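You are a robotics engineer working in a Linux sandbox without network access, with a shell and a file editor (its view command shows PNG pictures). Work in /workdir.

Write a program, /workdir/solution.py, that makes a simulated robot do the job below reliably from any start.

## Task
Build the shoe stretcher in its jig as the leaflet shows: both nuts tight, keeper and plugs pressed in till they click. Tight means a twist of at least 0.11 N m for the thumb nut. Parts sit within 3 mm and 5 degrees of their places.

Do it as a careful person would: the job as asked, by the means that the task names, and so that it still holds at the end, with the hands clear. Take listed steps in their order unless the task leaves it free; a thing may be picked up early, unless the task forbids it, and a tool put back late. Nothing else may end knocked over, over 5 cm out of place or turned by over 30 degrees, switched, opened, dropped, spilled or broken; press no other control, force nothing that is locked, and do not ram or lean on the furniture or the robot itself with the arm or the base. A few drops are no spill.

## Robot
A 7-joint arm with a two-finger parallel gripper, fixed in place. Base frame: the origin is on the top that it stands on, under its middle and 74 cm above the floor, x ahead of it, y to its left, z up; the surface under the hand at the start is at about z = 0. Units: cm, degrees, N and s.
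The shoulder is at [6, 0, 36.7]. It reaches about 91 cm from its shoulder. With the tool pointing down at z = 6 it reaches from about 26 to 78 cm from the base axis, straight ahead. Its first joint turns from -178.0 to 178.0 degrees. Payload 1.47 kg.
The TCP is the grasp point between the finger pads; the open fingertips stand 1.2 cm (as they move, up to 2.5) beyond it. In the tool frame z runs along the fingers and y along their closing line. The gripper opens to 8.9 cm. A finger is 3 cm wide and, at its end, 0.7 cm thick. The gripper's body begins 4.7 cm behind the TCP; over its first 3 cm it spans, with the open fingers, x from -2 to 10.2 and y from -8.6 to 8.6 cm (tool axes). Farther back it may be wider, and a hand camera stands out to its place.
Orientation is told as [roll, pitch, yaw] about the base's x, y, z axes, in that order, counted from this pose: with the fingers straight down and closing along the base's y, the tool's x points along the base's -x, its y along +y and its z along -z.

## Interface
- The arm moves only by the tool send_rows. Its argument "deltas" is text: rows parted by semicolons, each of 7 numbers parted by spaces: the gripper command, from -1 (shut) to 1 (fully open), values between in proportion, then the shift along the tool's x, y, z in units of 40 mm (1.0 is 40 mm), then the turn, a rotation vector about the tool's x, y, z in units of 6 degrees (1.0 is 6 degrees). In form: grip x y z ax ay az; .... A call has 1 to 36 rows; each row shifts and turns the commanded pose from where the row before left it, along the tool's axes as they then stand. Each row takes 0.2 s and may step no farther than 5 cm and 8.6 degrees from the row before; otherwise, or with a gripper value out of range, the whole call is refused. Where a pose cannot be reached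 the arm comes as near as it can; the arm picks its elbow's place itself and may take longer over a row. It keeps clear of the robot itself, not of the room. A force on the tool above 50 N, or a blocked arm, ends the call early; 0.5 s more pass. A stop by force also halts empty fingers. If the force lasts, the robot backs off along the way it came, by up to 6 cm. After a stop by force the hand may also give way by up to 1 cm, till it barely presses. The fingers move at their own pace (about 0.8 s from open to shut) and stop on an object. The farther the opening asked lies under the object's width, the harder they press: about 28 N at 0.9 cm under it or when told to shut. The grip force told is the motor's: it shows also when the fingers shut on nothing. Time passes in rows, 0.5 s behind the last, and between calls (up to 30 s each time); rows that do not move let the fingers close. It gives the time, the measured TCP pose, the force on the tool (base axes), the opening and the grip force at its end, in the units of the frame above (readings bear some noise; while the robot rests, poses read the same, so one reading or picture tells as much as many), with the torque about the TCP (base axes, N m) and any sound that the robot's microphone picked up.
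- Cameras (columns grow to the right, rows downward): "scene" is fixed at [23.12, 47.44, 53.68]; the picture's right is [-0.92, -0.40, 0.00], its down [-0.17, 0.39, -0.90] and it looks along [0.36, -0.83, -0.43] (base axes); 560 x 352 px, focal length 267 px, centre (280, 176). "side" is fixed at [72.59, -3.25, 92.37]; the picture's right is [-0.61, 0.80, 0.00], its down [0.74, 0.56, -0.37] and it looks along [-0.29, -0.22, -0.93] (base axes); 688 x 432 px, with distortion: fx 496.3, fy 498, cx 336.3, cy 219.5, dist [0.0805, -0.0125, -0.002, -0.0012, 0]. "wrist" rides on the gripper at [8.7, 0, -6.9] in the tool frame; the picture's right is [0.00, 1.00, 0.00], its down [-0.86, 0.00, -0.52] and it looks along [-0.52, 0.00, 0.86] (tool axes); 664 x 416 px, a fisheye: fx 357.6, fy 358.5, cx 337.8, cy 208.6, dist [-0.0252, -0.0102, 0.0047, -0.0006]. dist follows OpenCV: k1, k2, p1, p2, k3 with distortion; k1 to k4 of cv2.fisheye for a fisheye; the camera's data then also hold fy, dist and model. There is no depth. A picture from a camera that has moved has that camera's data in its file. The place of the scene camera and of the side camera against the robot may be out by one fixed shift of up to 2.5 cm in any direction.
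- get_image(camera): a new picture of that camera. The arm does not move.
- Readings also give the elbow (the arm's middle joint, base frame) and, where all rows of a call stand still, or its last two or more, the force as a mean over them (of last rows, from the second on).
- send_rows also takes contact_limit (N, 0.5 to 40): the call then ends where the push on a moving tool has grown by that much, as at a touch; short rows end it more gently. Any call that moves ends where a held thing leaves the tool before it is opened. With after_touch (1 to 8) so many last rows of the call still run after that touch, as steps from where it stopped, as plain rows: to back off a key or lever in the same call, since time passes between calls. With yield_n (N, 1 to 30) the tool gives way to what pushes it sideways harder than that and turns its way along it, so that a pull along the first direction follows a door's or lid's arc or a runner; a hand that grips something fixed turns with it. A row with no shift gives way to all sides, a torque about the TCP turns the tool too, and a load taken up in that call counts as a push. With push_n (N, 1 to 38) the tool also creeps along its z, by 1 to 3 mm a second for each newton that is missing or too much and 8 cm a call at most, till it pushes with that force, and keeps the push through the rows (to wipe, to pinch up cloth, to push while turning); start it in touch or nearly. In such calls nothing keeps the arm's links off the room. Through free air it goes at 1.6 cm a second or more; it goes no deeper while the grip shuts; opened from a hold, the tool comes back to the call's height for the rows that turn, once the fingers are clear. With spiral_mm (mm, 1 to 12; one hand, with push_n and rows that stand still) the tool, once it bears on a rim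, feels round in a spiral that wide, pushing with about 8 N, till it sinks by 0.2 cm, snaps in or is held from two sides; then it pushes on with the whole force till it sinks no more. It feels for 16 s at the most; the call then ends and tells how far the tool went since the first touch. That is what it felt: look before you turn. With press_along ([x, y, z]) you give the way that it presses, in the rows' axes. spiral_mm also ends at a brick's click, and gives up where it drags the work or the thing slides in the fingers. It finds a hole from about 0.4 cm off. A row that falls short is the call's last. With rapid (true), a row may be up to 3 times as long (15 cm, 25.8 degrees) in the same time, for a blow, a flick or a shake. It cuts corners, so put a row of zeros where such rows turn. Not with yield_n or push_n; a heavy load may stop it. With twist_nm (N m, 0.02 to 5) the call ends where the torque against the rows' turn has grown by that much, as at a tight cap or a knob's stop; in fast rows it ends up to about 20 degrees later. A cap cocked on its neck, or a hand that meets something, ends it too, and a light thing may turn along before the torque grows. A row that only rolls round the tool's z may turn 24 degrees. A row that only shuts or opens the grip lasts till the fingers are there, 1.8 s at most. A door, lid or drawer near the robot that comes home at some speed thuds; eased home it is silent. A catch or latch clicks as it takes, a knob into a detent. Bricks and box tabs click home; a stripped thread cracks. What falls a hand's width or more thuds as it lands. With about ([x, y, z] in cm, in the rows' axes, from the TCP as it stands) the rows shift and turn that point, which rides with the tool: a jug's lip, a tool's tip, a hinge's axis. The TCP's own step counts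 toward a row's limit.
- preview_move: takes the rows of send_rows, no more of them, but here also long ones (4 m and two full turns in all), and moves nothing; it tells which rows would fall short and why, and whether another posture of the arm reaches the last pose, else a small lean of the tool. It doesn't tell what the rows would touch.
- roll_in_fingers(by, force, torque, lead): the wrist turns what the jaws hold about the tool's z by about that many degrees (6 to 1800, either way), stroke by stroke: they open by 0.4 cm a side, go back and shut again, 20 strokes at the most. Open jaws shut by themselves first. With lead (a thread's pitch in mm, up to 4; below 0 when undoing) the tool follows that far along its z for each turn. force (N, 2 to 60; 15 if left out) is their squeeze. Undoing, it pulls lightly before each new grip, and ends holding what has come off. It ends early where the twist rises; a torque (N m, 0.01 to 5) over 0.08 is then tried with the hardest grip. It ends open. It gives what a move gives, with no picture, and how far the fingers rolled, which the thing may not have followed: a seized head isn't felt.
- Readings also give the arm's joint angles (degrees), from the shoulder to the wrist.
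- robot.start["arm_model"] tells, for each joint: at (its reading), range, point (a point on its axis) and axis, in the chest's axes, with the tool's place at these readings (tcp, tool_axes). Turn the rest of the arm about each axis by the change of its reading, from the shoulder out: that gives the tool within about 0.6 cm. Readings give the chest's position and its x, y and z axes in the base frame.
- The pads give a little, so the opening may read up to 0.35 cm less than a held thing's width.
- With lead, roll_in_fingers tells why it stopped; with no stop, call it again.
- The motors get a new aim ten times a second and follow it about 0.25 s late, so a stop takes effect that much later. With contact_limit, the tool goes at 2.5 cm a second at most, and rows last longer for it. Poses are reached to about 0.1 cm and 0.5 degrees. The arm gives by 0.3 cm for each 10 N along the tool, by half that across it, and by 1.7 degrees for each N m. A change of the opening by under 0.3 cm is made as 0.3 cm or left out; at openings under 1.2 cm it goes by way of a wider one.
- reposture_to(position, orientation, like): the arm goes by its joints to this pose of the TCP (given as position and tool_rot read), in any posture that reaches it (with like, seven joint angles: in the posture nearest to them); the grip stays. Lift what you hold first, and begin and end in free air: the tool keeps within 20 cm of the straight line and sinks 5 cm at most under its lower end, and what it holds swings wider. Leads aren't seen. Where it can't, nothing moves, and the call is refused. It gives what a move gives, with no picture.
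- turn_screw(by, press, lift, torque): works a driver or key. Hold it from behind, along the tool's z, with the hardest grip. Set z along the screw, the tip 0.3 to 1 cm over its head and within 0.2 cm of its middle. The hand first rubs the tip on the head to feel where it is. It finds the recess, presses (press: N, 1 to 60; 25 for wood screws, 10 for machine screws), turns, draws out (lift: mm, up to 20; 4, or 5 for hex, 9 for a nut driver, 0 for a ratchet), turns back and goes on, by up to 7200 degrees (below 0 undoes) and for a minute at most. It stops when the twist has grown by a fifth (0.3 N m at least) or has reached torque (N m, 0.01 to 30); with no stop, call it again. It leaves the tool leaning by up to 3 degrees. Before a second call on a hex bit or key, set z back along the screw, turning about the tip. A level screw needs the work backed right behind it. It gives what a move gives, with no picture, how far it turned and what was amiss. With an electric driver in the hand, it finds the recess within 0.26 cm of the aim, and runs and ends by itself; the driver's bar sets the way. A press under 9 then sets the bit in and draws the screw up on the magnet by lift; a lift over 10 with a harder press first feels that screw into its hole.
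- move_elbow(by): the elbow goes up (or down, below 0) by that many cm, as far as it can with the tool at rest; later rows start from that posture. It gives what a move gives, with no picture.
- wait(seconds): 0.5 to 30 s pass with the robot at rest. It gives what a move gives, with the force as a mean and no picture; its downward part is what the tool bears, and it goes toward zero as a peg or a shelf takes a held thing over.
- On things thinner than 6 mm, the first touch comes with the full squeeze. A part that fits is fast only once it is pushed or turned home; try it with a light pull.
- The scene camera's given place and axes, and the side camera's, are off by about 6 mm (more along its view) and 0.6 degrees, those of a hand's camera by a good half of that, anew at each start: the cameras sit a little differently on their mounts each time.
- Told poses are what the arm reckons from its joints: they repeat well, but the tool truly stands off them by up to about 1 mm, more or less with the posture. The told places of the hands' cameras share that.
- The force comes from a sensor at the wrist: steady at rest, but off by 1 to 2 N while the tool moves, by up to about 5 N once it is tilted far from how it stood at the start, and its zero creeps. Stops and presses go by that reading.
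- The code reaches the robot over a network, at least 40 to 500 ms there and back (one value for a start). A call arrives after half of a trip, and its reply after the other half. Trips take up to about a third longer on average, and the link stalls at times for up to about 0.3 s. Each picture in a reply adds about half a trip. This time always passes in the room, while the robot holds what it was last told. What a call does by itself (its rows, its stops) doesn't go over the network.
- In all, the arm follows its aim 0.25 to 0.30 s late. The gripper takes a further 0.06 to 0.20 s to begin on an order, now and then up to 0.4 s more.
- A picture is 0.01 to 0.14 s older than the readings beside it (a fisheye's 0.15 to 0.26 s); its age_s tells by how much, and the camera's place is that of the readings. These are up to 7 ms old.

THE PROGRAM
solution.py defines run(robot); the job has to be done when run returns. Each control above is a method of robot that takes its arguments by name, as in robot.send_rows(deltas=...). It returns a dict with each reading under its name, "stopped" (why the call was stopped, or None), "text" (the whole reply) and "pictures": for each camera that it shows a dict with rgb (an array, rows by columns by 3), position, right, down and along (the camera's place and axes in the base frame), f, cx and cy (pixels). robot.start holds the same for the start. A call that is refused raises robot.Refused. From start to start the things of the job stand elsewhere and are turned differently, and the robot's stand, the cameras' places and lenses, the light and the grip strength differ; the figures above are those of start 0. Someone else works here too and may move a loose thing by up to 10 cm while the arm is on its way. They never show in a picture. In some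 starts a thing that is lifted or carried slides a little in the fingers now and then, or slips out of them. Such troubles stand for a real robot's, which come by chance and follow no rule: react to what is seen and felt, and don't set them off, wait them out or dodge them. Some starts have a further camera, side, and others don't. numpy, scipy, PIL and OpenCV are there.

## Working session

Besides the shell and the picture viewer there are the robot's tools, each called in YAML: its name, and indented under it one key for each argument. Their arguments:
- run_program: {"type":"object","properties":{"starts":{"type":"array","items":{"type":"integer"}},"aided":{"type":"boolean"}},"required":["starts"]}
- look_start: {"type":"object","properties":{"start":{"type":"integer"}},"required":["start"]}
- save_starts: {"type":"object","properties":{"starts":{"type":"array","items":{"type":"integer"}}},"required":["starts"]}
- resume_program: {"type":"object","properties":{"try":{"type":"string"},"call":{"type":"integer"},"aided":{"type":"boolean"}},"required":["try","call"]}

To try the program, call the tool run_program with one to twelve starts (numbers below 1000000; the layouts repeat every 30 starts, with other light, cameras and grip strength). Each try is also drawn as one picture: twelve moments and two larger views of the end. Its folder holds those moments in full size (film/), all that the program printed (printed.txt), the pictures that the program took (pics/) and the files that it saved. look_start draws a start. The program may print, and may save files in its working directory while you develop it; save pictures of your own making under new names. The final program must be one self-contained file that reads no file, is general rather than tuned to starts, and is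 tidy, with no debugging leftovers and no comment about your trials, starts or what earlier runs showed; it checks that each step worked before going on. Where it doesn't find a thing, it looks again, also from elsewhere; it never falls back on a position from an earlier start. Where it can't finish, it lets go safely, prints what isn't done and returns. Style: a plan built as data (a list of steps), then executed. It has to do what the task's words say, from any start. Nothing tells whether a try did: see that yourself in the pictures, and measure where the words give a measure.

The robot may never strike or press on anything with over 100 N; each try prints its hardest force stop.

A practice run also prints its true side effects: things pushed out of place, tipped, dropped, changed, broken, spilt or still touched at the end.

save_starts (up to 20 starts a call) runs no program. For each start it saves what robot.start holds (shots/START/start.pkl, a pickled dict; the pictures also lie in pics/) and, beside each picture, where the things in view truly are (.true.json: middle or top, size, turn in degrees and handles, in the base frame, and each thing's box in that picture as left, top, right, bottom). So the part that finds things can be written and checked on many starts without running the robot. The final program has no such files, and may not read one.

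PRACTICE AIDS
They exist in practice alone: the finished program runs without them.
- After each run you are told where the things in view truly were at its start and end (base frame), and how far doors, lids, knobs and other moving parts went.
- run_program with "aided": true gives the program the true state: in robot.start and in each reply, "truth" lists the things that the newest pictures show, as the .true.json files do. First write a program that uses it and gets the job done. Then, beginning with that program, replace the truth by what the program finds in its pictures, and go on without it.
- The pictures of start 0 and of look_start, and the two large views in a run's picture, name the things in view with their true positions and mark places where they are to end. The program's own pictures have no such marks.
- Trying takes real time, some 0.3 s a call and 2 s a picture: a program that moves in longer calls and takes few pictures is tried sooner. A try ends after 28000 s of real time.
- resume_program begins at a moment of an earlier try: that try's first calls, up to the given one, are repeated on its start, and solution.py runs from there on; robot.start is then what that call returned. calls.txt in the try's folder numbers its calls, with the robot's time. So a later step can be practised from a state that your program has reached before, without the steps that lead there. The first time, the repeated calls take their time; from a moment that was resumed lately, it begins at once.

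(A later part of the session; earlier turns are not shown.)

```bash
cd /workdir/dev; cat src/35_shapes.py src/40_space.py
```

```text
# ---------------------------------------------------------------- the things' shapes

@dataclass
class Grip:
    """A place to pinch a thing. The jaws close along `across`, or in any direction square to `around`.

    The fingertips reach one of `depths` beyond the centre. A `rough` grip only serves to shift the thing.
    """
    centre: tuple
    width: float
    pieces: tuple
    across: np.ndarray = None
    around: np.ndarray = None
    depths: tuple = (0.6, 0.4, 0.25)
    rough: float = 0.0


@dataclass(eq=False)
class Shape:
    """Convex pieces with the colour that outlines them, dark holes that face up, and points of known colour.

    `rests` are the tilts at which it may be found lying, `lays` those at which it is best let go on the way to upright.
    """
    name: str
    pieces: list
    centre: tuple
    holes: np.ndarray = field(default_factory=lambda: np.zeros((0, 3)))
    samples: list = field(default_factory=list)
    grips: list = field(default_factory=list)
    creases: list = field(default_factory=list)
    rests: tuple = (0,)
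    lays: tuple = (0,)
    round: bool = False
    alike: list = field(default_factory=lambda: [np.eye(4)])

    def __post_init__(self):
        self.centre, self.holes = np.array(self.centre, float), np.array(self.holes, float)
        self.points = np.concatenate([piece for piece, _ in self.pieces])
        self.size = np.linalg.norm(self.points - self.centre, axis=1).max()
        self.colour = self.pieces[0][1]

    @cached_property
    def faces(self):
        """The face planes of each piece."""
        return [np.unique(ConvexHull(piece).equations.round(4), axis=0) for piece, _ in self.pieces]


HALF_TURNS = [np.eye(4), flat(0, 0, 0, np.pi)]


def lying(*levels, count=16):
    """A round piece about the x axis, from (radius, x) pairs."""
    return turned(*levels, count=count)[:, [2, 0, 1]]


def toe_shape(side):
    """A toe half; its rounded side faces side * y."""
    def section(x, top):
        width = np.interp(x, [-8.25, 0.5, 2.1, 3.7, 4.7, 5.7, 6.75, 7.45, 8.25], [2.6, 3.55, 3.6, 3.47, 3.29, 2.95, 2.35, 1.66, 0.4])
        return [(x, side * (y - 1.8), z) for y, z in
                [(0, 0), (width, 0), (width, top - 1.2), (0.88 * width, top - 0.35), (0.62 * width, top), (0, top)]]

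    def loft(*stations):
        return np.concatenate([section(x, top) for x, top in stations]), None

    mirror = np.array([1, side, 1])
    stud = np.array([5.55, -0.5, 0]) * mirror
    top = np.r_[box((-7.6, -5.4), (-1.3, -0.2), [2.6]), box((-4.1, -1.9), (-1.3, 0), [4.0]), box((1.2, 3.4, 4.6), (-1.3, 0.6), [2.6])]
    return Shape('toe half', [loft((-8.25, 2.6), (0.5, 2.6), (2.1, 2.6), (3.7, 2.6), (4.7, 2.6), (5.7, 2.6), (6.95, 2.6), (8.25, 1.8)),
                              loft((-4.75, 4.0), (-1.35, 4.0), (0.75, 2.6)),
                              (turned((0.21, 2.6), (0.21, 4.3), count=8, at=stud), 'steel')],
                 (-0.7, -0.2 * side, 1.5), np.array([(-3.03, -0.49, 4.07), (-6.43, -0.59, 2.67), (2.17, -0.1, 2.67)]) * mirror,
                 [(top * mirror, 'wood', 1.0)],
                 [Grip((2.0, 0, 1.25), 3.6, (0, 1), across=Y),
                  Grip((-2.6, -0.15 * side, 1.6), 3.3, (0, 1), across=Y, rough=0.3),
                  Grip((-6.0, -0.35 * side, 1.3), 3.0, (0, 1), across=Y, rough=1.5),
                  Grip(stud + Z * 3.6, 0.42, (2,), around=Z, rough=3.0)]
                 + [Grip((x, y * side, 1.4), width, (0, 1), across=turn(X * rad(roll)) @ Y, rough=4 + abs(roll) / 5)
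                    for x, y, width in ((-6.0, -0.35, 3.25), (2.0, 0, 3.85)) for roll in (-20, -10, 10, 20)])


def heel_shape():
    back = ring(2.7, 0, 24)[6:19]
    top = box((-1.3, -0.2, 2.1), (-1.9, -1.1, 1.1, 1.9), [4.5])
    return Shape('heel block', [(prism(np.r_[back, [(2.7, -2.7, 0), (2.7, 2.7, 0)]], 0, 4.55), None)], (0.3, 0, 2.2),
                 [(0.9, 1.6, 4.57), (0.9, -1.6, 4.57)],
                 [(top, 'wood', 1.2), (box((3.3, 3.8), (-2, -1, 1, 2), [4.5]), 'wood', -0.3),
                  (box((-1.5, -0.5, 0.5, 1.5), [0], [4.5]), 'spot', 0.3)],
                 [Grip((1.0, 0, 3.0), 5.4, (0,), across=Y, depths=(1.2, 0.4)),
                  Grip((0, 0, 2.2), 5.4, (0,), across=X, depths=(1.0, 0.4))])


def spindle_shape():
    yoke = np.array([(8.0, -0.85), (9.25, -2.9), (10.8, -2.9), (10.8, 2.9), (9.25, 2.9), (8.0, 0.85)])
    cuts = np.r_[np.linspace(-7.7, 0.3, 5), np.linspace(1.4, 8.0, 5)]
    rod = [(lying((0.41, a), (0.41, b), count=12), 'steel') for a, b in zip(cuts, cuts[1:]) if b != 1.4]
    pins = [(turned((0.27, -0.6), (0.27, -1.2), (0.17, -1.45), count=8, at=(9.9, y)), None) for y in (-2.1, 2.1)]
    return Shape('spindle', [(lying((0.95, -10.8), (1.25, -10.5), (1.25, -8.6), (0.7, -7.7)), 'red'),
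                             (lying((1.48, 0.35), (1.48, 1.35), count=20), 'brass'), (prism(yoke, 0.6, 0.6), 'steel'),
                             (prism(yoke, -0.6, 0.55), None)] + rod + pins, (0.85, 0, 0),
                 samples=[(box([-9.4], [0], [0]), 'red', 1.0), (box([0.85], (-0.9, 0, 0.9), [0]), 'brass', 1.5),
                          (box((-6, -4, -2, 3, 5, 7), [0], [0]), 'steel', 1.0), (box((9.3, 10.3), (-2.2, -1, 1, 2.2), [0.6]), 'steel', 1.0)],
                 grips=[Grip((x, 0, 0), 1.0, tuple(range(4, 12)), around=X, depths=(0.9, 0.5), rough=max(0, -0.3 * x))
                        for x in (3.3, 4.8, -1.7, -3.5, -5.3)])


def link_shape():
    end = ring(0.9, 0, 20)[:11]
    outline = np.r_[end + 2.2 * Y, -end - 2.2 * Y]
    return Shape('toe link', [(prism(outline, 0.3, 0.4), 'steel'), (prism(outline, 0, 0.3), None)], (0, 0, 0.2),
                 [(0, 2.2, 0.36), (0, -2.2, 0.36)], alike=HALF_TURNS,
                 grips=[Grip((0, 0, 0.2), 1.8, (0, 1), across=X, depths=(0.45, 0.3, 0.06, -0.1)),
                        Grip((0, 0, 0.2), 6.2, (0, 1), across=Y, depths=(0.45, 0.3, 0.06, -0.1), rough=1.0)])


TOES = {side: toe_shape(side) for side in (1, -1)}
HEEL, SPINDLE, LINK = heel_shape(), spindle_shape(), link_shape()
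KEEPER = Shape('keeper', [(box((-0.88, 0.88), (-2.26, 2.26), (0.94, 1.63)), 'brass')]
               + [(turned((0.27, 0.94), (0.27, 0.25), (0.12, 0), count=10, at=(0, y)), 'brass') for y in (-1.6, 1.6)],
               (0, 0, 1.25), creases=[box((-0.88, 0.88), (-2.26, 2.26), [z])[[0, 1, 3, 2]] for z in (0.94, 1.63)],
               rests=(0, 53, 90, 180), lays=(0, 53, 90, 100, 108), alike=HALF_TURNS,
               grips=[Grip((0, 0, 1.28), 1.8, (0, 1, 2), across=X, depths=(0.5, 0.35, 0.22, 0, -0.15)),
                      Grip((0, 0, 1.28), 4.6, (0, 1, 2), across=Y, depths=(0.5, 0.35, 0.22, 0, -0.15))])
NUT = Shape('thumb nut', [(turned((0.76, 0), (0.85, 0.09), (0.85, 0.91), (0.76, 1.0)), 'brass')], (0, 0, 0.5), [(0, 0, 1.0)],
            creases=[ring(r, z, 20) for r in (0.8, 0.27) for z in (0, 1.0)], rests=(0, 90), lays=(0, 20, 40), round=True,
            alike=[np.eye(4), pose(Z, DOWN)], grips=[Grip((0, 0, 0.5), 1.7, (0,), around=Z, depths=(0.3, 0.15, 0.55, 0, -0.15))])
PLUG = Shape('plug', [(turned((0.93, 0.93), (0.92, 1.66), (0.66, 1.9), (0.05, 2.0)), 'black'),
                      (turned((0.28, 0.93), (0.28, 0.3), (0.15, 0), count=10), 'black')], (0, 0, 1.35),
             creases=[ring(0.93, 0.93, 20), ring(0.92, 1.66, 20)], rests=(0, 51, 93, 143, 171, 180), lays=(0, 51, 91, 100), round=True,
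             grips=[Grip((0, 0, 1.3), 1.86, (0, 1), around=Z, depths=(0.5, 0.3, 0.18, 0, -0.15))])
SPACER, KNURLED_NUT, SLEEVE = (Shape(name, [(turned((radius, 0), (radius, top)), colour)], (0, 0, top / 2), round=True)
                               for name, radius, top, colour in [('spacer', 1.35, 1.35, 'brass'), ('knurled nut', 1.7, 1.4, 'black'),
                                                                 ('sleeve', 2.8, 5.0, 'red')])
BOARD = Shape('parts board', [(box((-21.75, 21.75), (-6.75, 6.75), (0.75, 0.8)), 'wood')]
              + [(box(x, y, (0.8, top)), None) for x, y, top in [
                  ((-19.35, -2.15), (3.8, 5.6), 2.1), ((-11.25, -9.25), (-4.7, -1.7), 2.55), ((0.65, 2.75), (-4.4, -2.0), 2.4),
                  ((8.1, 9.4), (-1.15, 1.7), 1.7), ((17.9, 19.25), (-2.05, 2.65), 2.1)]], (0, 0, 0.8),
              [(x, 4.72, 2.15) for x in (-18.55, -13.35, -8.15, -2.95)] + [(18.6, y, 2.15) for y in (-1.27, 1.93)],
              [(np.r_[box(np.arange(-21, 22, 3), (-6.1, 6.1), [0.8]), box((-21, 21), np.arange(-6, 7), [0.8])], 'wood', 1.0),
               (np.r_[box(np.arange(-21, 22, 3), (-7.6, 7.4), [0.8]), box((-22.6, 22.6), np.arange(-6, 7), [0.8])], 'wood', -1.0)])
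LEAN = turn(X * rad(63))
LEAFLET = Shape('leaflet', [(box((-21, 21), (0, 9), [0]) @ LEAN.T, 'steel')], (0, 0, 0), samples=[
    (np.r_[box(np.arange(-20, 21, 2), [0.6], [0]), box((-20.4, 20.4), np.arange(1, 9), [0])] @ LEAN.T, 'steel', 1.0),
    (np.r_[box(np.arange(-20, 21, 2), [-0.6], [0]), box((-21.8, 21.8), np.arange(1, 9), [0])] @ LEAN.T, 'steel', -1.0)])


# ---------------------------------------------------------------- free space

def filled(corners, step):
    """Points on the edges and faces of a box given by its 8 corners, in the order of box()."""
    c = corners.reshape(2, 2, 2, 3)
    counts = [max(2, math.ceil(np.linalg.norm(e - c[0, 0, 0]) / step) + 1) for e in (c[1, 0, 0], c[0, 1, 0], c[0, 0, 1])]
    share = np.stack(np.meshgrid(*(np.linspace(0, 1, n) for n in counts), indexing='ij'), -1).reshape(-1, 3)
    share = share[((share == 0) | (share == 1)).any(1)]
    weights = np.stack([1 - share, share], -1)
    return np.einsum('ni,nj,nk,ijkd->nd', weights[:, 0], weights[:, 1], weights[:, 2], c)


def finger_points(opening, narrowest=None, margin=0.1):
    """Points on the fingers, which taper to their ends, over the way that they close from `opening` to `narrowest`."""
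    inner = (opening if narrowest is None else narrowest) / 2
    half, tip = opening / 2, max(tip_depth(opening), tip_depth(2 * inner))
    across, outer = (-1.5 - margin, 1.5 + margin), half + 0.7 + margin
    end = box(across, (inner, outer), (tip, tip - 1.5))
    end[[3, 7], 1] += 0.3
    points = np.r_[filled(end, 0.4), filled(box(across, (inner, outer + 0.6), (tip - 1.5, tip - 4.0)), 0.8)]
    return np.r_[points, points * (1, -1, 1)]


def body_points(opening):
    """Points on the fingers' links, the gripper's body and the camera."""
    half, tip = opening / 2, tip_depth(opening)
    return np.concatenate([filled(box((-1.6, 1.6), (-half - 2.2, half + 2.2), (tip - 4.0, tip - 5.6)), 1.6),
                           filled(box((-2, 2), (-half - 4.2, half + 4.2), (tip - 5.9, -8.0)), 1.8),
                           filled(box((6.8, 10.4), (-2.2, 2.2), (-4.7, -10.0)), 1.8),
                           filled(box((3.0, 9.0), (-1.2, 1.2), (-8.5, -13.0)), 1.8),
                           filled(box((-3.0, 3.0), (-6.0, 6.0), (-8.0, -11.0)), 2.0)]
                          + [ring(4.8, z, 14) for z in np.arange(-11, -26, -2.5)])


BOWL = np.r_[ring(1.0, 0, 12), ring(0.87, -0.5, 10), ring(0.5, -0.87, 6), [-Z]]


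def link_points(points):
    """Points on the undersides of the forearm and the wrist, from the joints' points of many postures."""
    elbow, wrist, head = points[:, 3], points[:, 5], points[:, 6]
    balls = [(elbow + (wrist - elbow) * s, 7.5) for s in np.linspace(0, 1, 6)] + [((wrist + head) / 2, 6.0)]
    return np.concatenate([centre[:, None] + radius * BOWL for centre, radius in balls], 1)


class Heights:
    """The height of whatever stands at each spot of the bench."""

    CORNER, CELL, SHAPE = np.array([-40.0, -90.0]), 0.125, (1440, 1200)

    def __init__(self, floor=0.0, cells=None):
        self.cells = np.full(self.SHAPE, floor, np.float32) if cells is None else cells
        self.coarse = None

    def plus(self, pieces):
        heights = Heights(cells=self.cells.copy())
        for piece in pieces:
            heights.add(piece)
        return heights

    def add(self, points, top=None, sunk=False):
        """Enters a convex piece, as high as its highest point; sunk: a hollow with its floor at `top`."""
        hull = cv2.convexHull(np.float32((points[:, :2] - self.CORNER) / self.CELL))[:, 0]
        low = np.clip(np.floor(hull.min(0)).astype(int), 0, self.SHAPE[::-1])
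        high = np.clip(np.ceil(hull.max(0)).astype(int) + 1, 0, self.SHAPE[::-1])
        patch = self.cells[low[1]:high[1], low[0]:high[0]]
        if patch.size:
            mask = np.zeros(patch.shape, np.uint8)
            cv2.fillConvexPoly(mask, np.int32((hull - low) * 16), 1, shift=4)
            top = points[:, 2].max() if top is None else top
            patch[mask > 0] = top if sunk else np.maximum(patch[mask > 0], top)
        self.coarse = None

    def at(self, points, wide=False):
        """Heights under points; wide: the greatest within about 1 cm."""
        cells, size = self.cells, self.CELL
        if wide:
            if self.coarse is None:
                self.coarse = cv2.dilate(np.ascontiguousarray(cv2.dilate(cells, np.ones((5, 5)))[::4, ::4]), np.ones((3, 3)))
            cells, size = self.coarse, 4 * size
        index = np.rint((points[..., :2] - self.CORNER) / size).astype(int)
        return cells[np.clip(index[..., 1], 0, cells.shape[0] - 1), np.clip(index[..., 0], 0, cells.shape[1] - 1)]

    def room(self, points, wide=False):
        """The least height of each set of points over what is under them."""
        return (points[..., 2] - self.at(points, wide)).min(-1)


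def in_sight(heights, points, eyes, start):
    """Whether nothing stands between points and eyes, from a distance `start` off the points on."""
    line = points[..., None, :] + unit(eyes - points)[..., None, :] * np.geomspace(start, 16, 40)[:, None]
    return (line[..., 2] > heights.at(line)).all(-1) & ~behind_stand(eyes, points)


SWEEP = np.array([2.2, 2.2, 1, 1.6, 1, 1, 1])  # how far each joint moves the hand, against the others
POSTURES = rad([(-170, -15, 0, 45, -170, -90, -165), (170, 80, 0, 160, 170, 110, 165)])


def joint_line(a, b, step):
    """Postures on the straight way from a to b, without a."""
    count = max(1, math.ceil((abs(b - a) * SWEEP).max() / step))
    return a + (b - a) * np.arange(1, count + 1)[:, None] / count


def joint_way(ends, free):
    """Postures that join two ends and pass the test `free`, found by growing a tree from each; or None."""
    dice, trees = np.random.default_rng(0), [([end], [None]) for end in ends]

    def grow(tree, aim, most):
        nodes, parents = tree
        near = np.linalg.norm((np.array(nodes) - aim) * SWEEP, axis=1).argmin()
        line = joint_line(nodes[near], aim, rad(2))[:most]
        for part in np.split(line, np.arange(4, len(line), 12)):
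            count = np.r_[free(part), False].argmin()
            if count:
                nodes.append(part[count - 1])
                parents.append(near)
                near = len(nodes) - 1
            if count < len(part):
                break
        return nodes[near]

    def branch(tree):
        nodes, parents = tree
        chain = [len(nodes) - 1]
        while parents[chain[-1]] is not None:
            chain.append(parents[chain[-1]])
        return [nodes[k] for k in chain]

    for count in range(1200):
        first, second = trees[count % 2], trees[1 - count % 2]
        aim = np.clip(dice.choice(first[0]) + dice.normal(0, 0.5, 7) / SWEEP, *POSTURES)
        tip = grow(first, aim, 28)
        if tip is first[0][-1] and np.allclose(grow(second, tip, None), tip):
            nodes, way = branch(trees[0])[::-1] + branch(trees[1]), [ends[0]]
            while len(nodes) > 1:
                far = next(k for k in range(len(nodes) - 1, 0, -1) if k == 1 or free(joint_line(nodes[0], nodes[k], rad(2))).all())
                way, nodes = way + list(joint_line(nodes[0], nodes[far], rad(3))), nodes[far:]
            return np.array(way[1:])
    return None


def robot_stand():
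    """The raised plate that carries the arm, the arm's own column and the post behind it."""
    return [box(*PLATE), ring(6.5, 22.0, 16, (6, 0)), ring(3.0, 44.0, 12, (6, 0)), ring(4.5, 90.0, 12, (-10, 17))]


def under_plate(points):
    """Whether any of the points lies under the raised plate, or nearly."""
    low, high = np.array(PLATE).T
    return ((points[:, :2] > low[:2] - 0.8) & (points[:, :2] < high[:2] + 0.8) & (points[:, 2:] < low[2])).all(1).any()


def leaflet_steps(T):
    """Boxes that cover a leaning leaflet and its stand."""
    return [apply(T, box((-21.2, 21.2), (y - 0.15, 20), [min(27, 2 * y + 0.5)])) for y in np.arange(0, 14, 0.25)]


# In the jig's frame: the wall behind the bench, and the things of the next job.
WALL = box((-150, 150), (43.5, 150), [200])
NEXT_JOB = [box((44.5, 95), (-5, 24), [5.5]), box((52, 95), (-8, 24), [18]), box((43, 95), (23, 50), [27])]
```

```bash
cd /workdir/dev; cat src/45_find.py
```

```text
# ---------------------------------------------------------------- fitting a shape to pictures

LOOSE = np.array([2.0, 2.0, 2.0, 0.5, 0.5, 0.5])


def spaced(corners, pixels, step, most=200):
    """Evenly spaced points on a convex outline, about `step` pixels apart, and its normals there in the picture."""
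    sides = np.roll(pixels, -1, 0) - pixels
    lengths = np.linalg.norm(sides, axis=1)
    ends = np.cumsum(lengths)
    count = int(np.clip(ends[-1] / step, 10, most))
    at = (np.arange(count) + 0.5) * ends[-1] / count
    side = np.searchsorted(ends, at)
    share = (1 - (ends[side] - at) / lengths[side])[:, None]
    return corners[side] + share * (np.roll(corners, -1, 0)[side] - corners[side]), unit(sides[side, ::-1] * (1, -1))


def outline(shape, T, view):
    """For each coloured piece: its colour, points of its outline that no other piece covers, and their normals."""
    hulls = []
    for piece, colour in shape.pieces:
        if colour:
            pixels = np.float32(view.project(apply(T, piece)))
            order = cv2.convexHull(pixels, returnPoints=False)[:, 0]
            hulls.append((piece[order], pixels[order], colour))
    for corners, own, colour in hulls:
        points, normals = spaced(corners, own, 2.5, 60)
        beyond = view.project(apply(T, points)) + 1.5 * normals
        free = view.sees(apply(T, points))
        for _, pixels, _ in hulls:
            outward = unit((np.roll(pixels, -1, 0) - pixels)[:, ::-1] * (1, -1))
            free &= ((beyond[:, None] - pixels) * outward).sum(2).max(1) > 0.5
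        if free.any():
            yield colour, points[free], normals[free]


def edge_marks(shape, T, view, reach):
    """Outline points with the pixels where their edges are found, the normals there, and how clear each edge is."""
    span = max(2.0, round(reach * view.scale(apply(T, shape.centre))))
    steps = np.arange(-span - 2, span + 2.1, 0.5)
    for colour, points, normals in outline(shape, T, view):
        pixels = view.project(apply(T, points))
        line = pixels[:, None] + steps[:, None] * normals[:, None]
        match, clear = view.read(view.layer(colour), line), view.read(view.clear, line)
        change = np.linalg.norm(ndimage.gaussian_filter1d(view.read(view.rgb, line), 1.4, axis=1, order=1, mode='nearest'), axis=2)
        border = np.maximum(match[:, :-8], match[:, 1:-7]) * (1 - 0.85 * match[:, 8:]) * clear[:, :-8] * clear[:, 8:]
        best = (np.sqrt(change[:, 4:-4]) * border * (1 - 0.3 * (steps[4:-4] / span) ** 2)).argmax(1)
        rows = np.arange(len(best))
        before, peak, after = (change[rows, best + 4 + k] for k in (-1, 0, 1))
        offset = steps[best + 4] + np.clip(0.25 * (before - after) / np.minimum(before - 2 * peak + after, -1e-3), -0.5, 0.5)
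        yield points, pixels + offset[:, None] * normals, normals, border[rows, best] * np.minimum(1, peak / 2.5)


HOLE_CELL = 0.04
HOLE_RADII = np.hypot(*np.meshgrid(*[np.arange(-13, 14) * HOLE_CELL] * 2))
HOLE_DISC, HOLE_RIM = soft((0.29 - HOLE_RADII) / 0.015), soft((0.09 - abs(HOLE_RADII - 0.44)) / 0.015)
HOLE_FILTER = np.float32(HOLE_RIM / HOLE_RIM.sum() - HOLE_DISC / HOLE_DISC.sum())


def hole_marks(holes, T, view, reach):
    """The same for holes: two marks for each, one across and one down the picture."""
    count = int(max(reach, 0.2) / HOLE_CELL)
    steps = np.arange(-count - 13, count + 14) * HOLE_CELL
    grid = np.stack(np.meshgrid(steps, steps, [0.0]), -1)[:, :, 0]
    for hole in holes:
        if unit(view.eye - apply(T, hole)) @ T[:3, 2] < 0.3 or not view.sees(apply(T, hole + ring(0.45, 0, 4))).all():
            continue
        patch = view.read(view.layer('bright'), view.project(apply(T, hole + grid)))
        depth = cv2.matchTemplate(patch - patch.mean(), HOLE_FILTER, cv2.TM_CCORR)
        likeness = cv2.matchTemplate(patch, HOLE_FILTER, cv2.TM_CCOEFF_NORMED)
        row, col = np.unravel_index((np.minimum(depth, 0.6) * np.maximum(likeness, 0))[1:-1, 1:-1].argmax(), (2 * count - 1,) * 2)
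        near = likeness[row:row + 3, col:col + 3]
        fine = [np.clip(0.5 * (a - c) / min(a - 2 * b + c, -1e-6), -1, 1) for a, b, c in (near[1], near[:, 1])]
        found = view.project(apply(T, hole + np.r_[(np.array([col, row]) + fine + 1 - count) * HOLE_CELL, 0]))
        clarity = soft((depth[row + 1, col + 1] - 0.1) / 0.02) * soft((near[1, 1] - 0.62) / 0.04)
        yield np.array([hole, hole]), np.array([found, found]), np.eye(2), np.full(2, clarity)


def fit(shape, T, views, spread=LOOSE, reaches=(0.6, 0.35, 0.2, 0.12), axes=np.eye(3)):
    """Refines a pose, held to the given one by `spread` along and about `axes`. Also gives the share of marks that agree."""
    start = T
    prior = np.kron(np.eye(2), axes.T) / np.asarray(spread)[:, None]
    agreed = 0.0
    for reach in reaches:
        centre, rows = apply(T, shape.centre), []
        for view in views:
            for marks, worth in ((list(edge_marks(shape, T, view, reach)), 16.0), (list(hole_marks(shape.holes, T, view, reach)), None)):
                if marks:
                    points, found, normals, clarity = (np.concatenate(part) for part in zip(*marks))
                    points = apply(T, points)
                    pixels = view.project(points)
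                    slope = np.stack([((view.project(points + 0.01 * e) - pixels) * normals).sum(1) / 0.01 for e in np.eye(3)], 1)
                    weight = np.full(len(points), min(1.0, worth / len(points)) if worth else 2.0)
                    rows.append((np.c_[slope, np.cross(points - centre, slope)], ((found - pixels) * normals).sum(1), clarity,
                                 weight, np.full(len(points), view.scale(centre))))
        if not rows:
            return T, 0.0
        J, miss, clarity, weight, scale = (np.concatenate(part) for part in zip(*rows))
        gone = np.r_[centre - apply(start, shape.centre), turn_of(T[:3, :3] @ start[:3, :3].T)]
        noise, step = np.hypot(0.35, 0.025 * scale), np.zeros(6)
        for tolerance in np.maximum(np.array([1.0, 0.6, 0.35, 0.25])[:, None] * reach * scale, 1.5 * noise):
            w = weight * clarity / noise ** 2 / (1 + ((miss - J @ step) / tolerance) ** 2) ** 1.5
            step = np.linalg.solve(J.T @ (J * w[:, None]) + prior.T @ prior, J.T @ (w * miss) - prior.T @ prior @ gone)
        T = pose(centre + step[:3], turn(step[3:])) @ shifted(T, -centre)
        agreed = np.average(np.minimum(1, 1.6 * clarity) * soft(6 - 2 * abs(miss - J @ step) / noise), weights=weight)
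    return T, agreed


def likeness(shape, poses, views):
    """How well the pictures show a shape's sample colours and holes, for each pose."""
    score = 0.0
    for points, layer, weight in shape.samples + [(hole[None], 'spot', 2.0 / len(shape.holes)) for hole in shape.holes]:
        world = apply(poses, points)
        values = np.array([view.value(layer, world, np.nan) for view in views])
        count = np.isfinite(values).sum(0)
        score = score + weight * ((np.nansum(values, 0) + 0.1) / (count + 0.3)).mean(-1)
    return score


def peaks(image, least, apart):
    """Pixels of the local maxima of an image, highest first."""
    rows, cols = np.nonzero((image >= cv2.dilate(image, np.ones((apart, apart), np.uint8))) & (image > least))
    return np.c_[cols, rows][np.argsort(-image[rows, cols])].astype(float)


def blobs(view, colour, hidden=()):
    """Pixels in the middle of patches of a colour that are at least the size of a nut."""
    scale = view.focal[0] / (1.15 * view.eye[2])
    shown = view.layer(colour) * view.clear * (1 - view.mask(hidden, 2))
    inside = cv2.distanceTransform(np.uint8(cv2.GaussianBlur(shown, (0, 0), 0.22 * scale) > 0.42), cv2.DIST_L2, 3)
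    near = cv2.dilate(inside, np.ones((int(1.5 * scale),) * 2, np.uint8)) < 3.2 * scale
    return peaks(cv2.GaussianBlur(inside, (0, 0), 0.25 * scale) * near, 0.2 * scale, int(1.4 * scale) | 1)


def thinned(points, apart):
    """Indices of the points that keep a distance from all earlier ones."""
    kept = []
    for index, point in enumerate(points):
        if not kept or np.linalg.norm(points[kept] - point, axis=1).min() > apart:
            kept.append(index)
    return kept


@dataclass
class Scene:
    """What a small thing may rest on, what may stand before it, and pieces that could be taken for it."""
    floor: Heights
    heights: Heights
    hidden: list


PLUS = cv2.getStructuringElement(cv2.MORPH_CROSS, (3, 3))


class Patches:
    """Square cut-outs of a colour layer round a point, one for each picture and each facing its camera."""

    def __init__(self, views, colour, centre, size, cell, scene):
        self.centre, self.cell, self.count = centre, cell, int((size + 2.6) / cell)
        steps = np.arange(-self.count, self.count + 1) * cell
        self.cuts = []
        for view in views:
            back = unit(view.eye - centre)
            right = unit(np.cross(back, view.camera[:3, 1]))
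            axes = np.c_[right, np.cross(back, right), back]
            plane = centre + np.stack(np.meshgrid(steps, steps), -1) @ axes[:, :2].T
            pixels = view.project(plane)
            known = view.sees(plane) * (1 - view.read(np.float32(view.mask(scene.hidden, 1)), pixels))
            sight = in_sight(scene.heights, plane[::3, ::3] + Z * 0.2, view.eye, size + 0.3)
            known = known * cv2.resize(np.float32(sight), known.shape) ** 2 * 0.9 + 0.1 * known
            if known.mean() > 0.1:
                values = np.float32((2 * view.read(view.layer(colour), pixels) - 1) * known)
                self.cuts.append((values, axes, np.linalg.norm(view.eye - centre)))
        self.weights = unit([1 / distance for _, _, distance in self.cuts]) ** 2 * cell * cell

    def spots(self, points, axes, distance):
        local = (points - self.centre) @ axes
        return local[..., :2] * (distance / (distance - local[..., 2:])) / self.cell

    def stamps(self, shape, poses, axes, distance, count):
        """Silhouettes of the shape; the holes that face the camera are left out."""
        masks = np.zeros((len(poses), 2 * count + 1, 2 * count + 1), np.float32)
        layers = [(piece, 1.0) for piece, colour in shape.pieces if colour] + [(hole + ring(0.25, 0, 8), 0.0) for hole in shape.holes]
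        for piece, value in layers:
            corners = np.int32(16 * (self.spots(apply(poses, piece), axes, distance) + count))
            for mask, hull, T in zip(masks, corners, poses):
                if value or T[:3, 2] @ axes[:, 2] > 0.3:
                    cv2.fillConvexPoly(mask, cv2.convexHull(hull), value, shift=4)
        return [0.5 * (mask + cv2.erode(mask, PLUS)) for mask in masks]

    def gain(self, shape, T):
        """The area of the colour that a pose explains, less the area that it wrongly covers."""
        return sum(weight * (self.stamps(shape, T[None], axes, distance, self.count)[0] * values).sum()
                   for weight, (values, axes, distance) in zip(self.weights, self.cuts))

    def search(self, shape, rotations, floor):
        """For each rotation: the best pose near the centre that roughly rests on the floor, and its gain."""
        poses = pose(self.centre - rotations @ shape.centre, rotations)
        count = int(shape.size / self.cell) + 2
        shifts = box(*[np.arange(-1.6, 1.61, 0.16)] * 2, np.arange(-1.6, 1.61, 0.2))
        gains = np.zeros((len(poses), len(shifts)), np.float32)
        for weight, (values, axes, distance) in zip(self.weights, self.cuts):
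            at = np.clip(np.rint(self.spots(self.centre + shifts, axes, distance)).astype(int) + self.count - count,
                         0, 2 * (self.count - count))
            for row, mask in zip(gains, self.stamps(shape, poses, axes, distance, count)):
                row += weight * cv2.matchTemplate(values, mask, cv2.TM_CCORR)[at[:, 1], at[:, 0]]
        points = apply(poses, shape.points)
        feet = points[np.arange(len(poses)), points[..., 2].argmin(1)][:, None] + shifts
        gains -= (0.4 * np.maximum(feet[..., 2] - floor.at(self.centre + shifts, True) - 0.2, 0)
                  + np.clip(floor.at(feet) - feet[..., 2] - 0.2, 0, 0.6))
        best = gains.argmax(1)
        return shifted(poses, shifts[best]), gains[np.arange(len(poses)), best]


def crosses(faces, points, eye):
    """For each point, whether a convex piece with these faces stands between it and the eye."""
    out, slope = points @ faces[:, :3].T + faces[:, 3] + 0.025, unit(eye - points) @ faces[:, :3].T
    meet = -out / np.where(abs(slope) < 1e-6, 1e-6, slope)
    return np.where(slope < 0, meet, 0).max(1).clip(0) < np.where(slope > 0, meet, 99).min(1)


SLACK = box(*[np.linspace(-0.135, 0.135, 7)] * 2, [0])[:, :2]  # by how much, in cm, the pictures may disagree


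def contours(shape, T, views, heights):
    """The length of a pose's visible outlines and creases that the pictures show as edges, less what they don't."""
    total = 0.0
    for view in views:
        rims = [piece[cv2.convexHull(np.float32(view.project(apply(T, piece))), returnPoints=False)[:, 0]] for piece, _ in shape.pieces]
        points, normals = (np.concatenate(part) for part in zip(*(spaced(rim, view.project(apply(T, rim)), 1.0)
                                                                  for rim in rims + shape.creases)))
        world = apply(T, points)
        shown = view.sees(world) & in_sight(heights, world + Z * 0.12, view.eye, 0.15)
        for faces in shape.faces:
            shown &= ~crosses(faces, points, apply(inv(T), view.eye))
        pixels = view.project(world[shown])
        cells = np.unique(np.rint(pixels / 1.5), axis=0, return_inverse=True, return_counts=True)
        scale = view.scale(T[:3, 3])
        lines = pixels[:, None] + np.arange(-3, 4)[:, None] * normals[shown][:, None]
        values = view.read(view.layer('tones'), lines + scale * SLACK[:, None, None])
        change = np.linalg.norm(values[:, :, 2:] - values[:, :, :-2], axis=3)
        ridge = change[:, :, 2] / np.maximum(change.max(2), 0.12)
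        lengths = np.clip(2.5 * ridge - 1.5, -1, 1) @ np.minimum(1, 2 / cells[2][cells[1].ravel()]) / scale
        total += (lengths - 50 * (SLACK ** 2).sum(1)).max()
    return total / len(views)


def attitudes(shape, fine):
    """Rotations in which a thing may lie, and for each whether it is one of its rests on a level floor."""
    tilts = [(tilt, 0) for tilt in shape.rests]
    if fine and shape.round and shape.grips:
        tilts += [(tilt, 1) for tilt in (25, 45, 70, 115, 158) if tilt < max(shape.rests)]
    if fine and shape is KEEPER:
        tilts += [(tilt, lean) for tilt in (0, 25, 53, 90, 135, 180) for lean in (-22, 1, 22)]
    if fine and shape is LINK:
        tilts += [(tilt, lean) for tilt in (0, 25, 50, 75) for lean in (-20, 1, 20)]
    out = []
    for tilt, lean in tilts:
        level = tilt % 180 == 0 and abs(lean) < 2
        yaws = [0] if shape.round and level else np.arange(0, 180 if level else 360, 15 if fine else 24)
        out += [(turn(Z * rad(yaw)) @ turn(X * rad(lean)) @ turn(Y * rad(tilt)), lean == 0) for yaw in yaws]
    return np.array([rotation for rotation, _ in out]), np.array([rest for _, rest in out])


def unsupported(shape, T, floor):
    """How far a pose floats over the floor, and how far it sinks into it."""
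    points = apply(T, shape.points)
    under = floor.at(points[:, None] + ring(0.25, 0, 6))
    return np.maximum([(points[:, 2] - under.max(1)).min() - 0.1, (under.min(1) - points[:, 2]).max() - 0.1], 0)


def levelled(shape, T, views, floor):
    """A pose that is all but upright on a level floor, refitted to stand on it; any other pose as it is."""
    under = floor.at(apply(T, shape.points))
    if tilt_of(T) > rad(3) or np.ptp(under) > 0.05 or abs(T[2, 3] - under[0]) > 0.3:
        return T
    return fit(shape, flat(*T[:2, 3], under[0], yaw_of(T)), views, np.r_[1, 1, 0.01, 1e-3, 1e-3, 0.1], (0.2, 0.12))[0]


def settled(shape, T, floor):
    """A pose lowered or raised onto the floor, where that is level and near; one that is all but upright is made so."""
    if tilt_of(T) < rad(6) and shape.size < 3.5:
        T = flat(*apply(T, shape.centre), yaw_of(T)) @ pose(-shape.centre)
    points = apply(T, shape.points)
    under = floor.at(points[:, None] + ring(0.2, 0, 6))
    low, high = ((points[:, 2] - level).min() for level in (under.max(1), under.min(1)))
    return shifted(T, -Z * low) if high - low < 0.03 and abs(low) < 0.35 else shifted(T, Z * 0.08)


def find_small(shapes, point, views, scene, fine=False):
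    """The shape and pose that best explain the patch of colour at a point, with the share of its outline that agrees."""
    found, floor = [], scene.floor
    for colour in {shape.colour for shape in shapes}:
        kin = [shape for shape in shapes if shape.colour == colour]
        size = max(shape.size for shape in kin)
        coarse, sharp = (Patches(views, colour, point, size, cell, scene) for cell in (0.14, 0.07))
        for shape in kin if coarse.cuts else []:
            rotations, rests = attitudes(shape, fine)
            poses, gains = coarse.search(shape, rotations, floor)
            order = np.argsort(-gains - 0.02 * rests)
            axes = rotations[order][:, :, 2] if shape.round else np.c_[rotations[order][:, :, 2], abs(rotations[order][:, :, 1])]
            tried = [order[k] for k in thinned(axes, 0.5)[:5 if fine else 1]]
            tilts = rotations[order, 2, 2].round(2)
            tried += [order[(tilts == tilt) & rests[order]][0] for tilt in set(tilts[rests[order]]) if fine]
            for k in (k for k in set(tried) if gains[k] > max(0.4, 0.5 * gains.max())):
                axes = turn(Z * yaw_of(pose(rotation=rotations[k] @ turn(Z * np.pi / 2))))
                spread = np.r_[1, 1, 1 if fine else 0.2, [0.01 if rests[k] else 0.25] * 2, 0.3]
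                T, agreed = fit(shape, poses[k], views, spread, (0.35, 0.2, 0.12) if fine else (0.3, 0.2), axes)
                floats, sinks = unsupported(shape, T, floor)
                gain = (sharp.gain(shape, T) + 0.3 * contours(shape, T, views, scene.heights) + 0.3 * agreed
                        - min(floats + sinks, 0.6) + 0.1 * rests[k] + 0.1 * (tilt_of(T) < 0.1))
                found += [(gain, shape, T, agreed)] if sinks < 0.6 and (shape.grips or agreed > 0.45) else []
    return max(found, key=lambda entry: entry[0])[1:] if found else (None, None, 0.0)


def silhouette(shape, T, views):
    """How well a wooden thing's silhouette is filled with wood and bounded by edges, from 0 to 1."""
    inside, rim = [[0.0]], [[0.0]]
    for view in views:
        mask = view.mask([apply(T, piece) for piece, _ in shape.pieces])
        inside.append(view.layer('wood')[mask * view.clear > 0])
        rim.append(view.layer('edge')[(mask - cv2.erode(mask, None)) * view.clear > 0])
    return 0.5 * (np.concatenate(inside).mean() + np.concatenate(rim).mean())


def find_by_holes(shapes, views, floor, wanted):
    """Upright poses of wooden things, as (score, shape, pose), found from the dark spots that may be their first hole."""
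    anchors = []
    for view in views:
        woody = cv2.blur(view.layer('wood'), (int(1.2 * view.focal[0] / view.eye[2]),) * 2) > 0.35
        spots = peaks(cv2.GaussianBlur(view.layer('spot'), (0, 0), 1.0) * view.clear * woody, 0.3, 5)[:150]
        for base in (0.0, 0.8, POCKET_FLOOR, JIG_TOP):
            points = view.at_height(spots, base + shapes[0].holes[0, 2])
            levels = floor.at(points[:, None] + np.r_[ring(1.5, 0, 6), ring(0, 0, 1)])
            anchors.append(points[wanted(points) & (abs(levels - base).min(1) < 0.05)])
    anchors = np.concatenate(anchors)
    anchors = anchors[thinned(anchors, 0.12)]
    found = []
    for shape in shapes if len(anchors) else []:
        rotations = turn(rad(np.arange(0, 360, 2 if shape.size > 5 else 4))[:, None] * Z)
        poses = pose(anchors[:, None] - rotations @ shape.holes[0], rotations)
        hint = sum(view.value('spot', apply(poses, shape.holes[1:]), 0.2).sum(-1) for view in views)
        poses = poses[np.arange(len(poses))[:, None], np.argsort(-hint, axis=1)[:, :10]].reshape(-1, 4, 4)
        scores = likeness(shape, poses, views)
        order = np.argsort(-scores)[:60]
        for k in order[thinned(apply(poses[order], box((-2, 2), [0], [0])).reshape(-1, 6), 1.0)[:4]]:
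            T, agreed = fit(shape, poses[k], views, np.r_[1, 1, 0.5, 0.02, 0.02, 0.2], (0.4, 0.25))
            found.append((likeness(shape, T[None], views)[0] + agreed + 3 * silhouette(shape, T, views)
                          - unsupported(shape, T, floor).sum(), shape, T))
    return sorted(found, key=lambda entry: -entry[0])


def find_spindle(views, wanted):
    """The spindle's pose, found from the red patches that may be its knob; and the share of its outline that agrees."""
    knobs = np.concatenate([view.at_height(blobs(view, 'red'), z) for view in views for z in (1.3, 2.2, 3.1, 4.0, 5.0)])
    knobs = knobs[wanted(knobs)]
    if not len(knobs):
        return None, 0.0
    yaw, pitch = (v.ravel()[:, None] for v in np.meshgrid(rad(np.arange(0, 360, 2.5)), rad([-12, -6, 0, 6, 12])))
    rotations = turn(yaw * Z) @ turn(pitch * Y)
    poses = pose(knobs[thinned(knobs, 0.4)][:, None] + 9.4 * rotations[:, :, 0], rotations).reshape(-1, 4, 4)
    hint = sum(view.value('brass', apply(poses, [SPINDLE.centre]), 0.3)[:, 0] for view in views)
    poses = poses[np.argsort(-hint)[:400]]
    T = fit(SPINDLE, poses[likeness(SPINDLE, poses, views).argmax()], views, reaches=(0.8, 0.5))[0]
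    return fit_spindle(T, views)


def fit_spindle(T, views, rolls=(0, -25, 25, -50, 50)):
    """Refines the spindle's pose from several rolls about its rod."""
    fits = [fit(SPINDLE, T @ pose(rotation=turn(X * rad(roll))), views, reaches=(0.5, 0.3, 0.2, 0.12)) for roll in rolls]
    return max(fits, key=lambda entry: entry[1] - 0.03 * tilt_of(entry[0]))


def find_fixture(shape, jig, views, xs, ys):
    """The pose of the board or the leaflet, which stand near a given place beside the jig."""
    x, y, yaw = (v.ravel() for v in np.meshgrid(xs, ys, rad([-4.5, -3, -1.5, 0, 1.5, 3, 4.5])))
    poses = jig @ pose(np.c_[x, y, 0 * x], turn(yaw[:, None] * Z))
    scores = likeness(shape, poses, views)
    if scores.max() < 0.4:
        return None
    return fit(shape, poses[scores.argmax()], views, np.r_[1, 1, 0.01, 1e-4, 1e-4, 0.05], (0.8, 0.5, 0.3))[0]


def spot_small(shapes, views, scene, wanted):
    """All small things of one colour that the pictures show at wanted places, as (shape, pose, agreement)."""
    points = []
    for view in sorted(views, key=lambda view: view.eye[2]):
        pixels = blobs(view, shapes[0].colour, scene.hidden)
        near = view.at_height(pixels, 1.5)
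        near = view.at_height(pixels, scene.floor.at(near, True) + shapes[0].centre[2] * 0.7)
        points.append(near[wanted(near) & view.sees(near) & (np.linalg.norm(near - view.eye, axis=1) < 62)])
    points, found = np.concatenate(points), []
    for point in points[thinned(points, 1.2)]:
        if all(np.linalg.norm((apply(T, shape.centre) - point)[:2]) > min(shape.size, 1.5) for shape, T, _ in found):
            near = sorted((view for view in views if view.sees(point)), key=lambda view: -view.scale(point))[:3]
            shape, T, agreed = find_small(shapes, point, near, scene)
            if agreed > 0.4 and all(np.linalg.norm(apply(T, shape.centre) - apply(U, other.centre)) > 1.2 for other, U, _ in found):
                found.append((shape, T, agreed))
    return found
```

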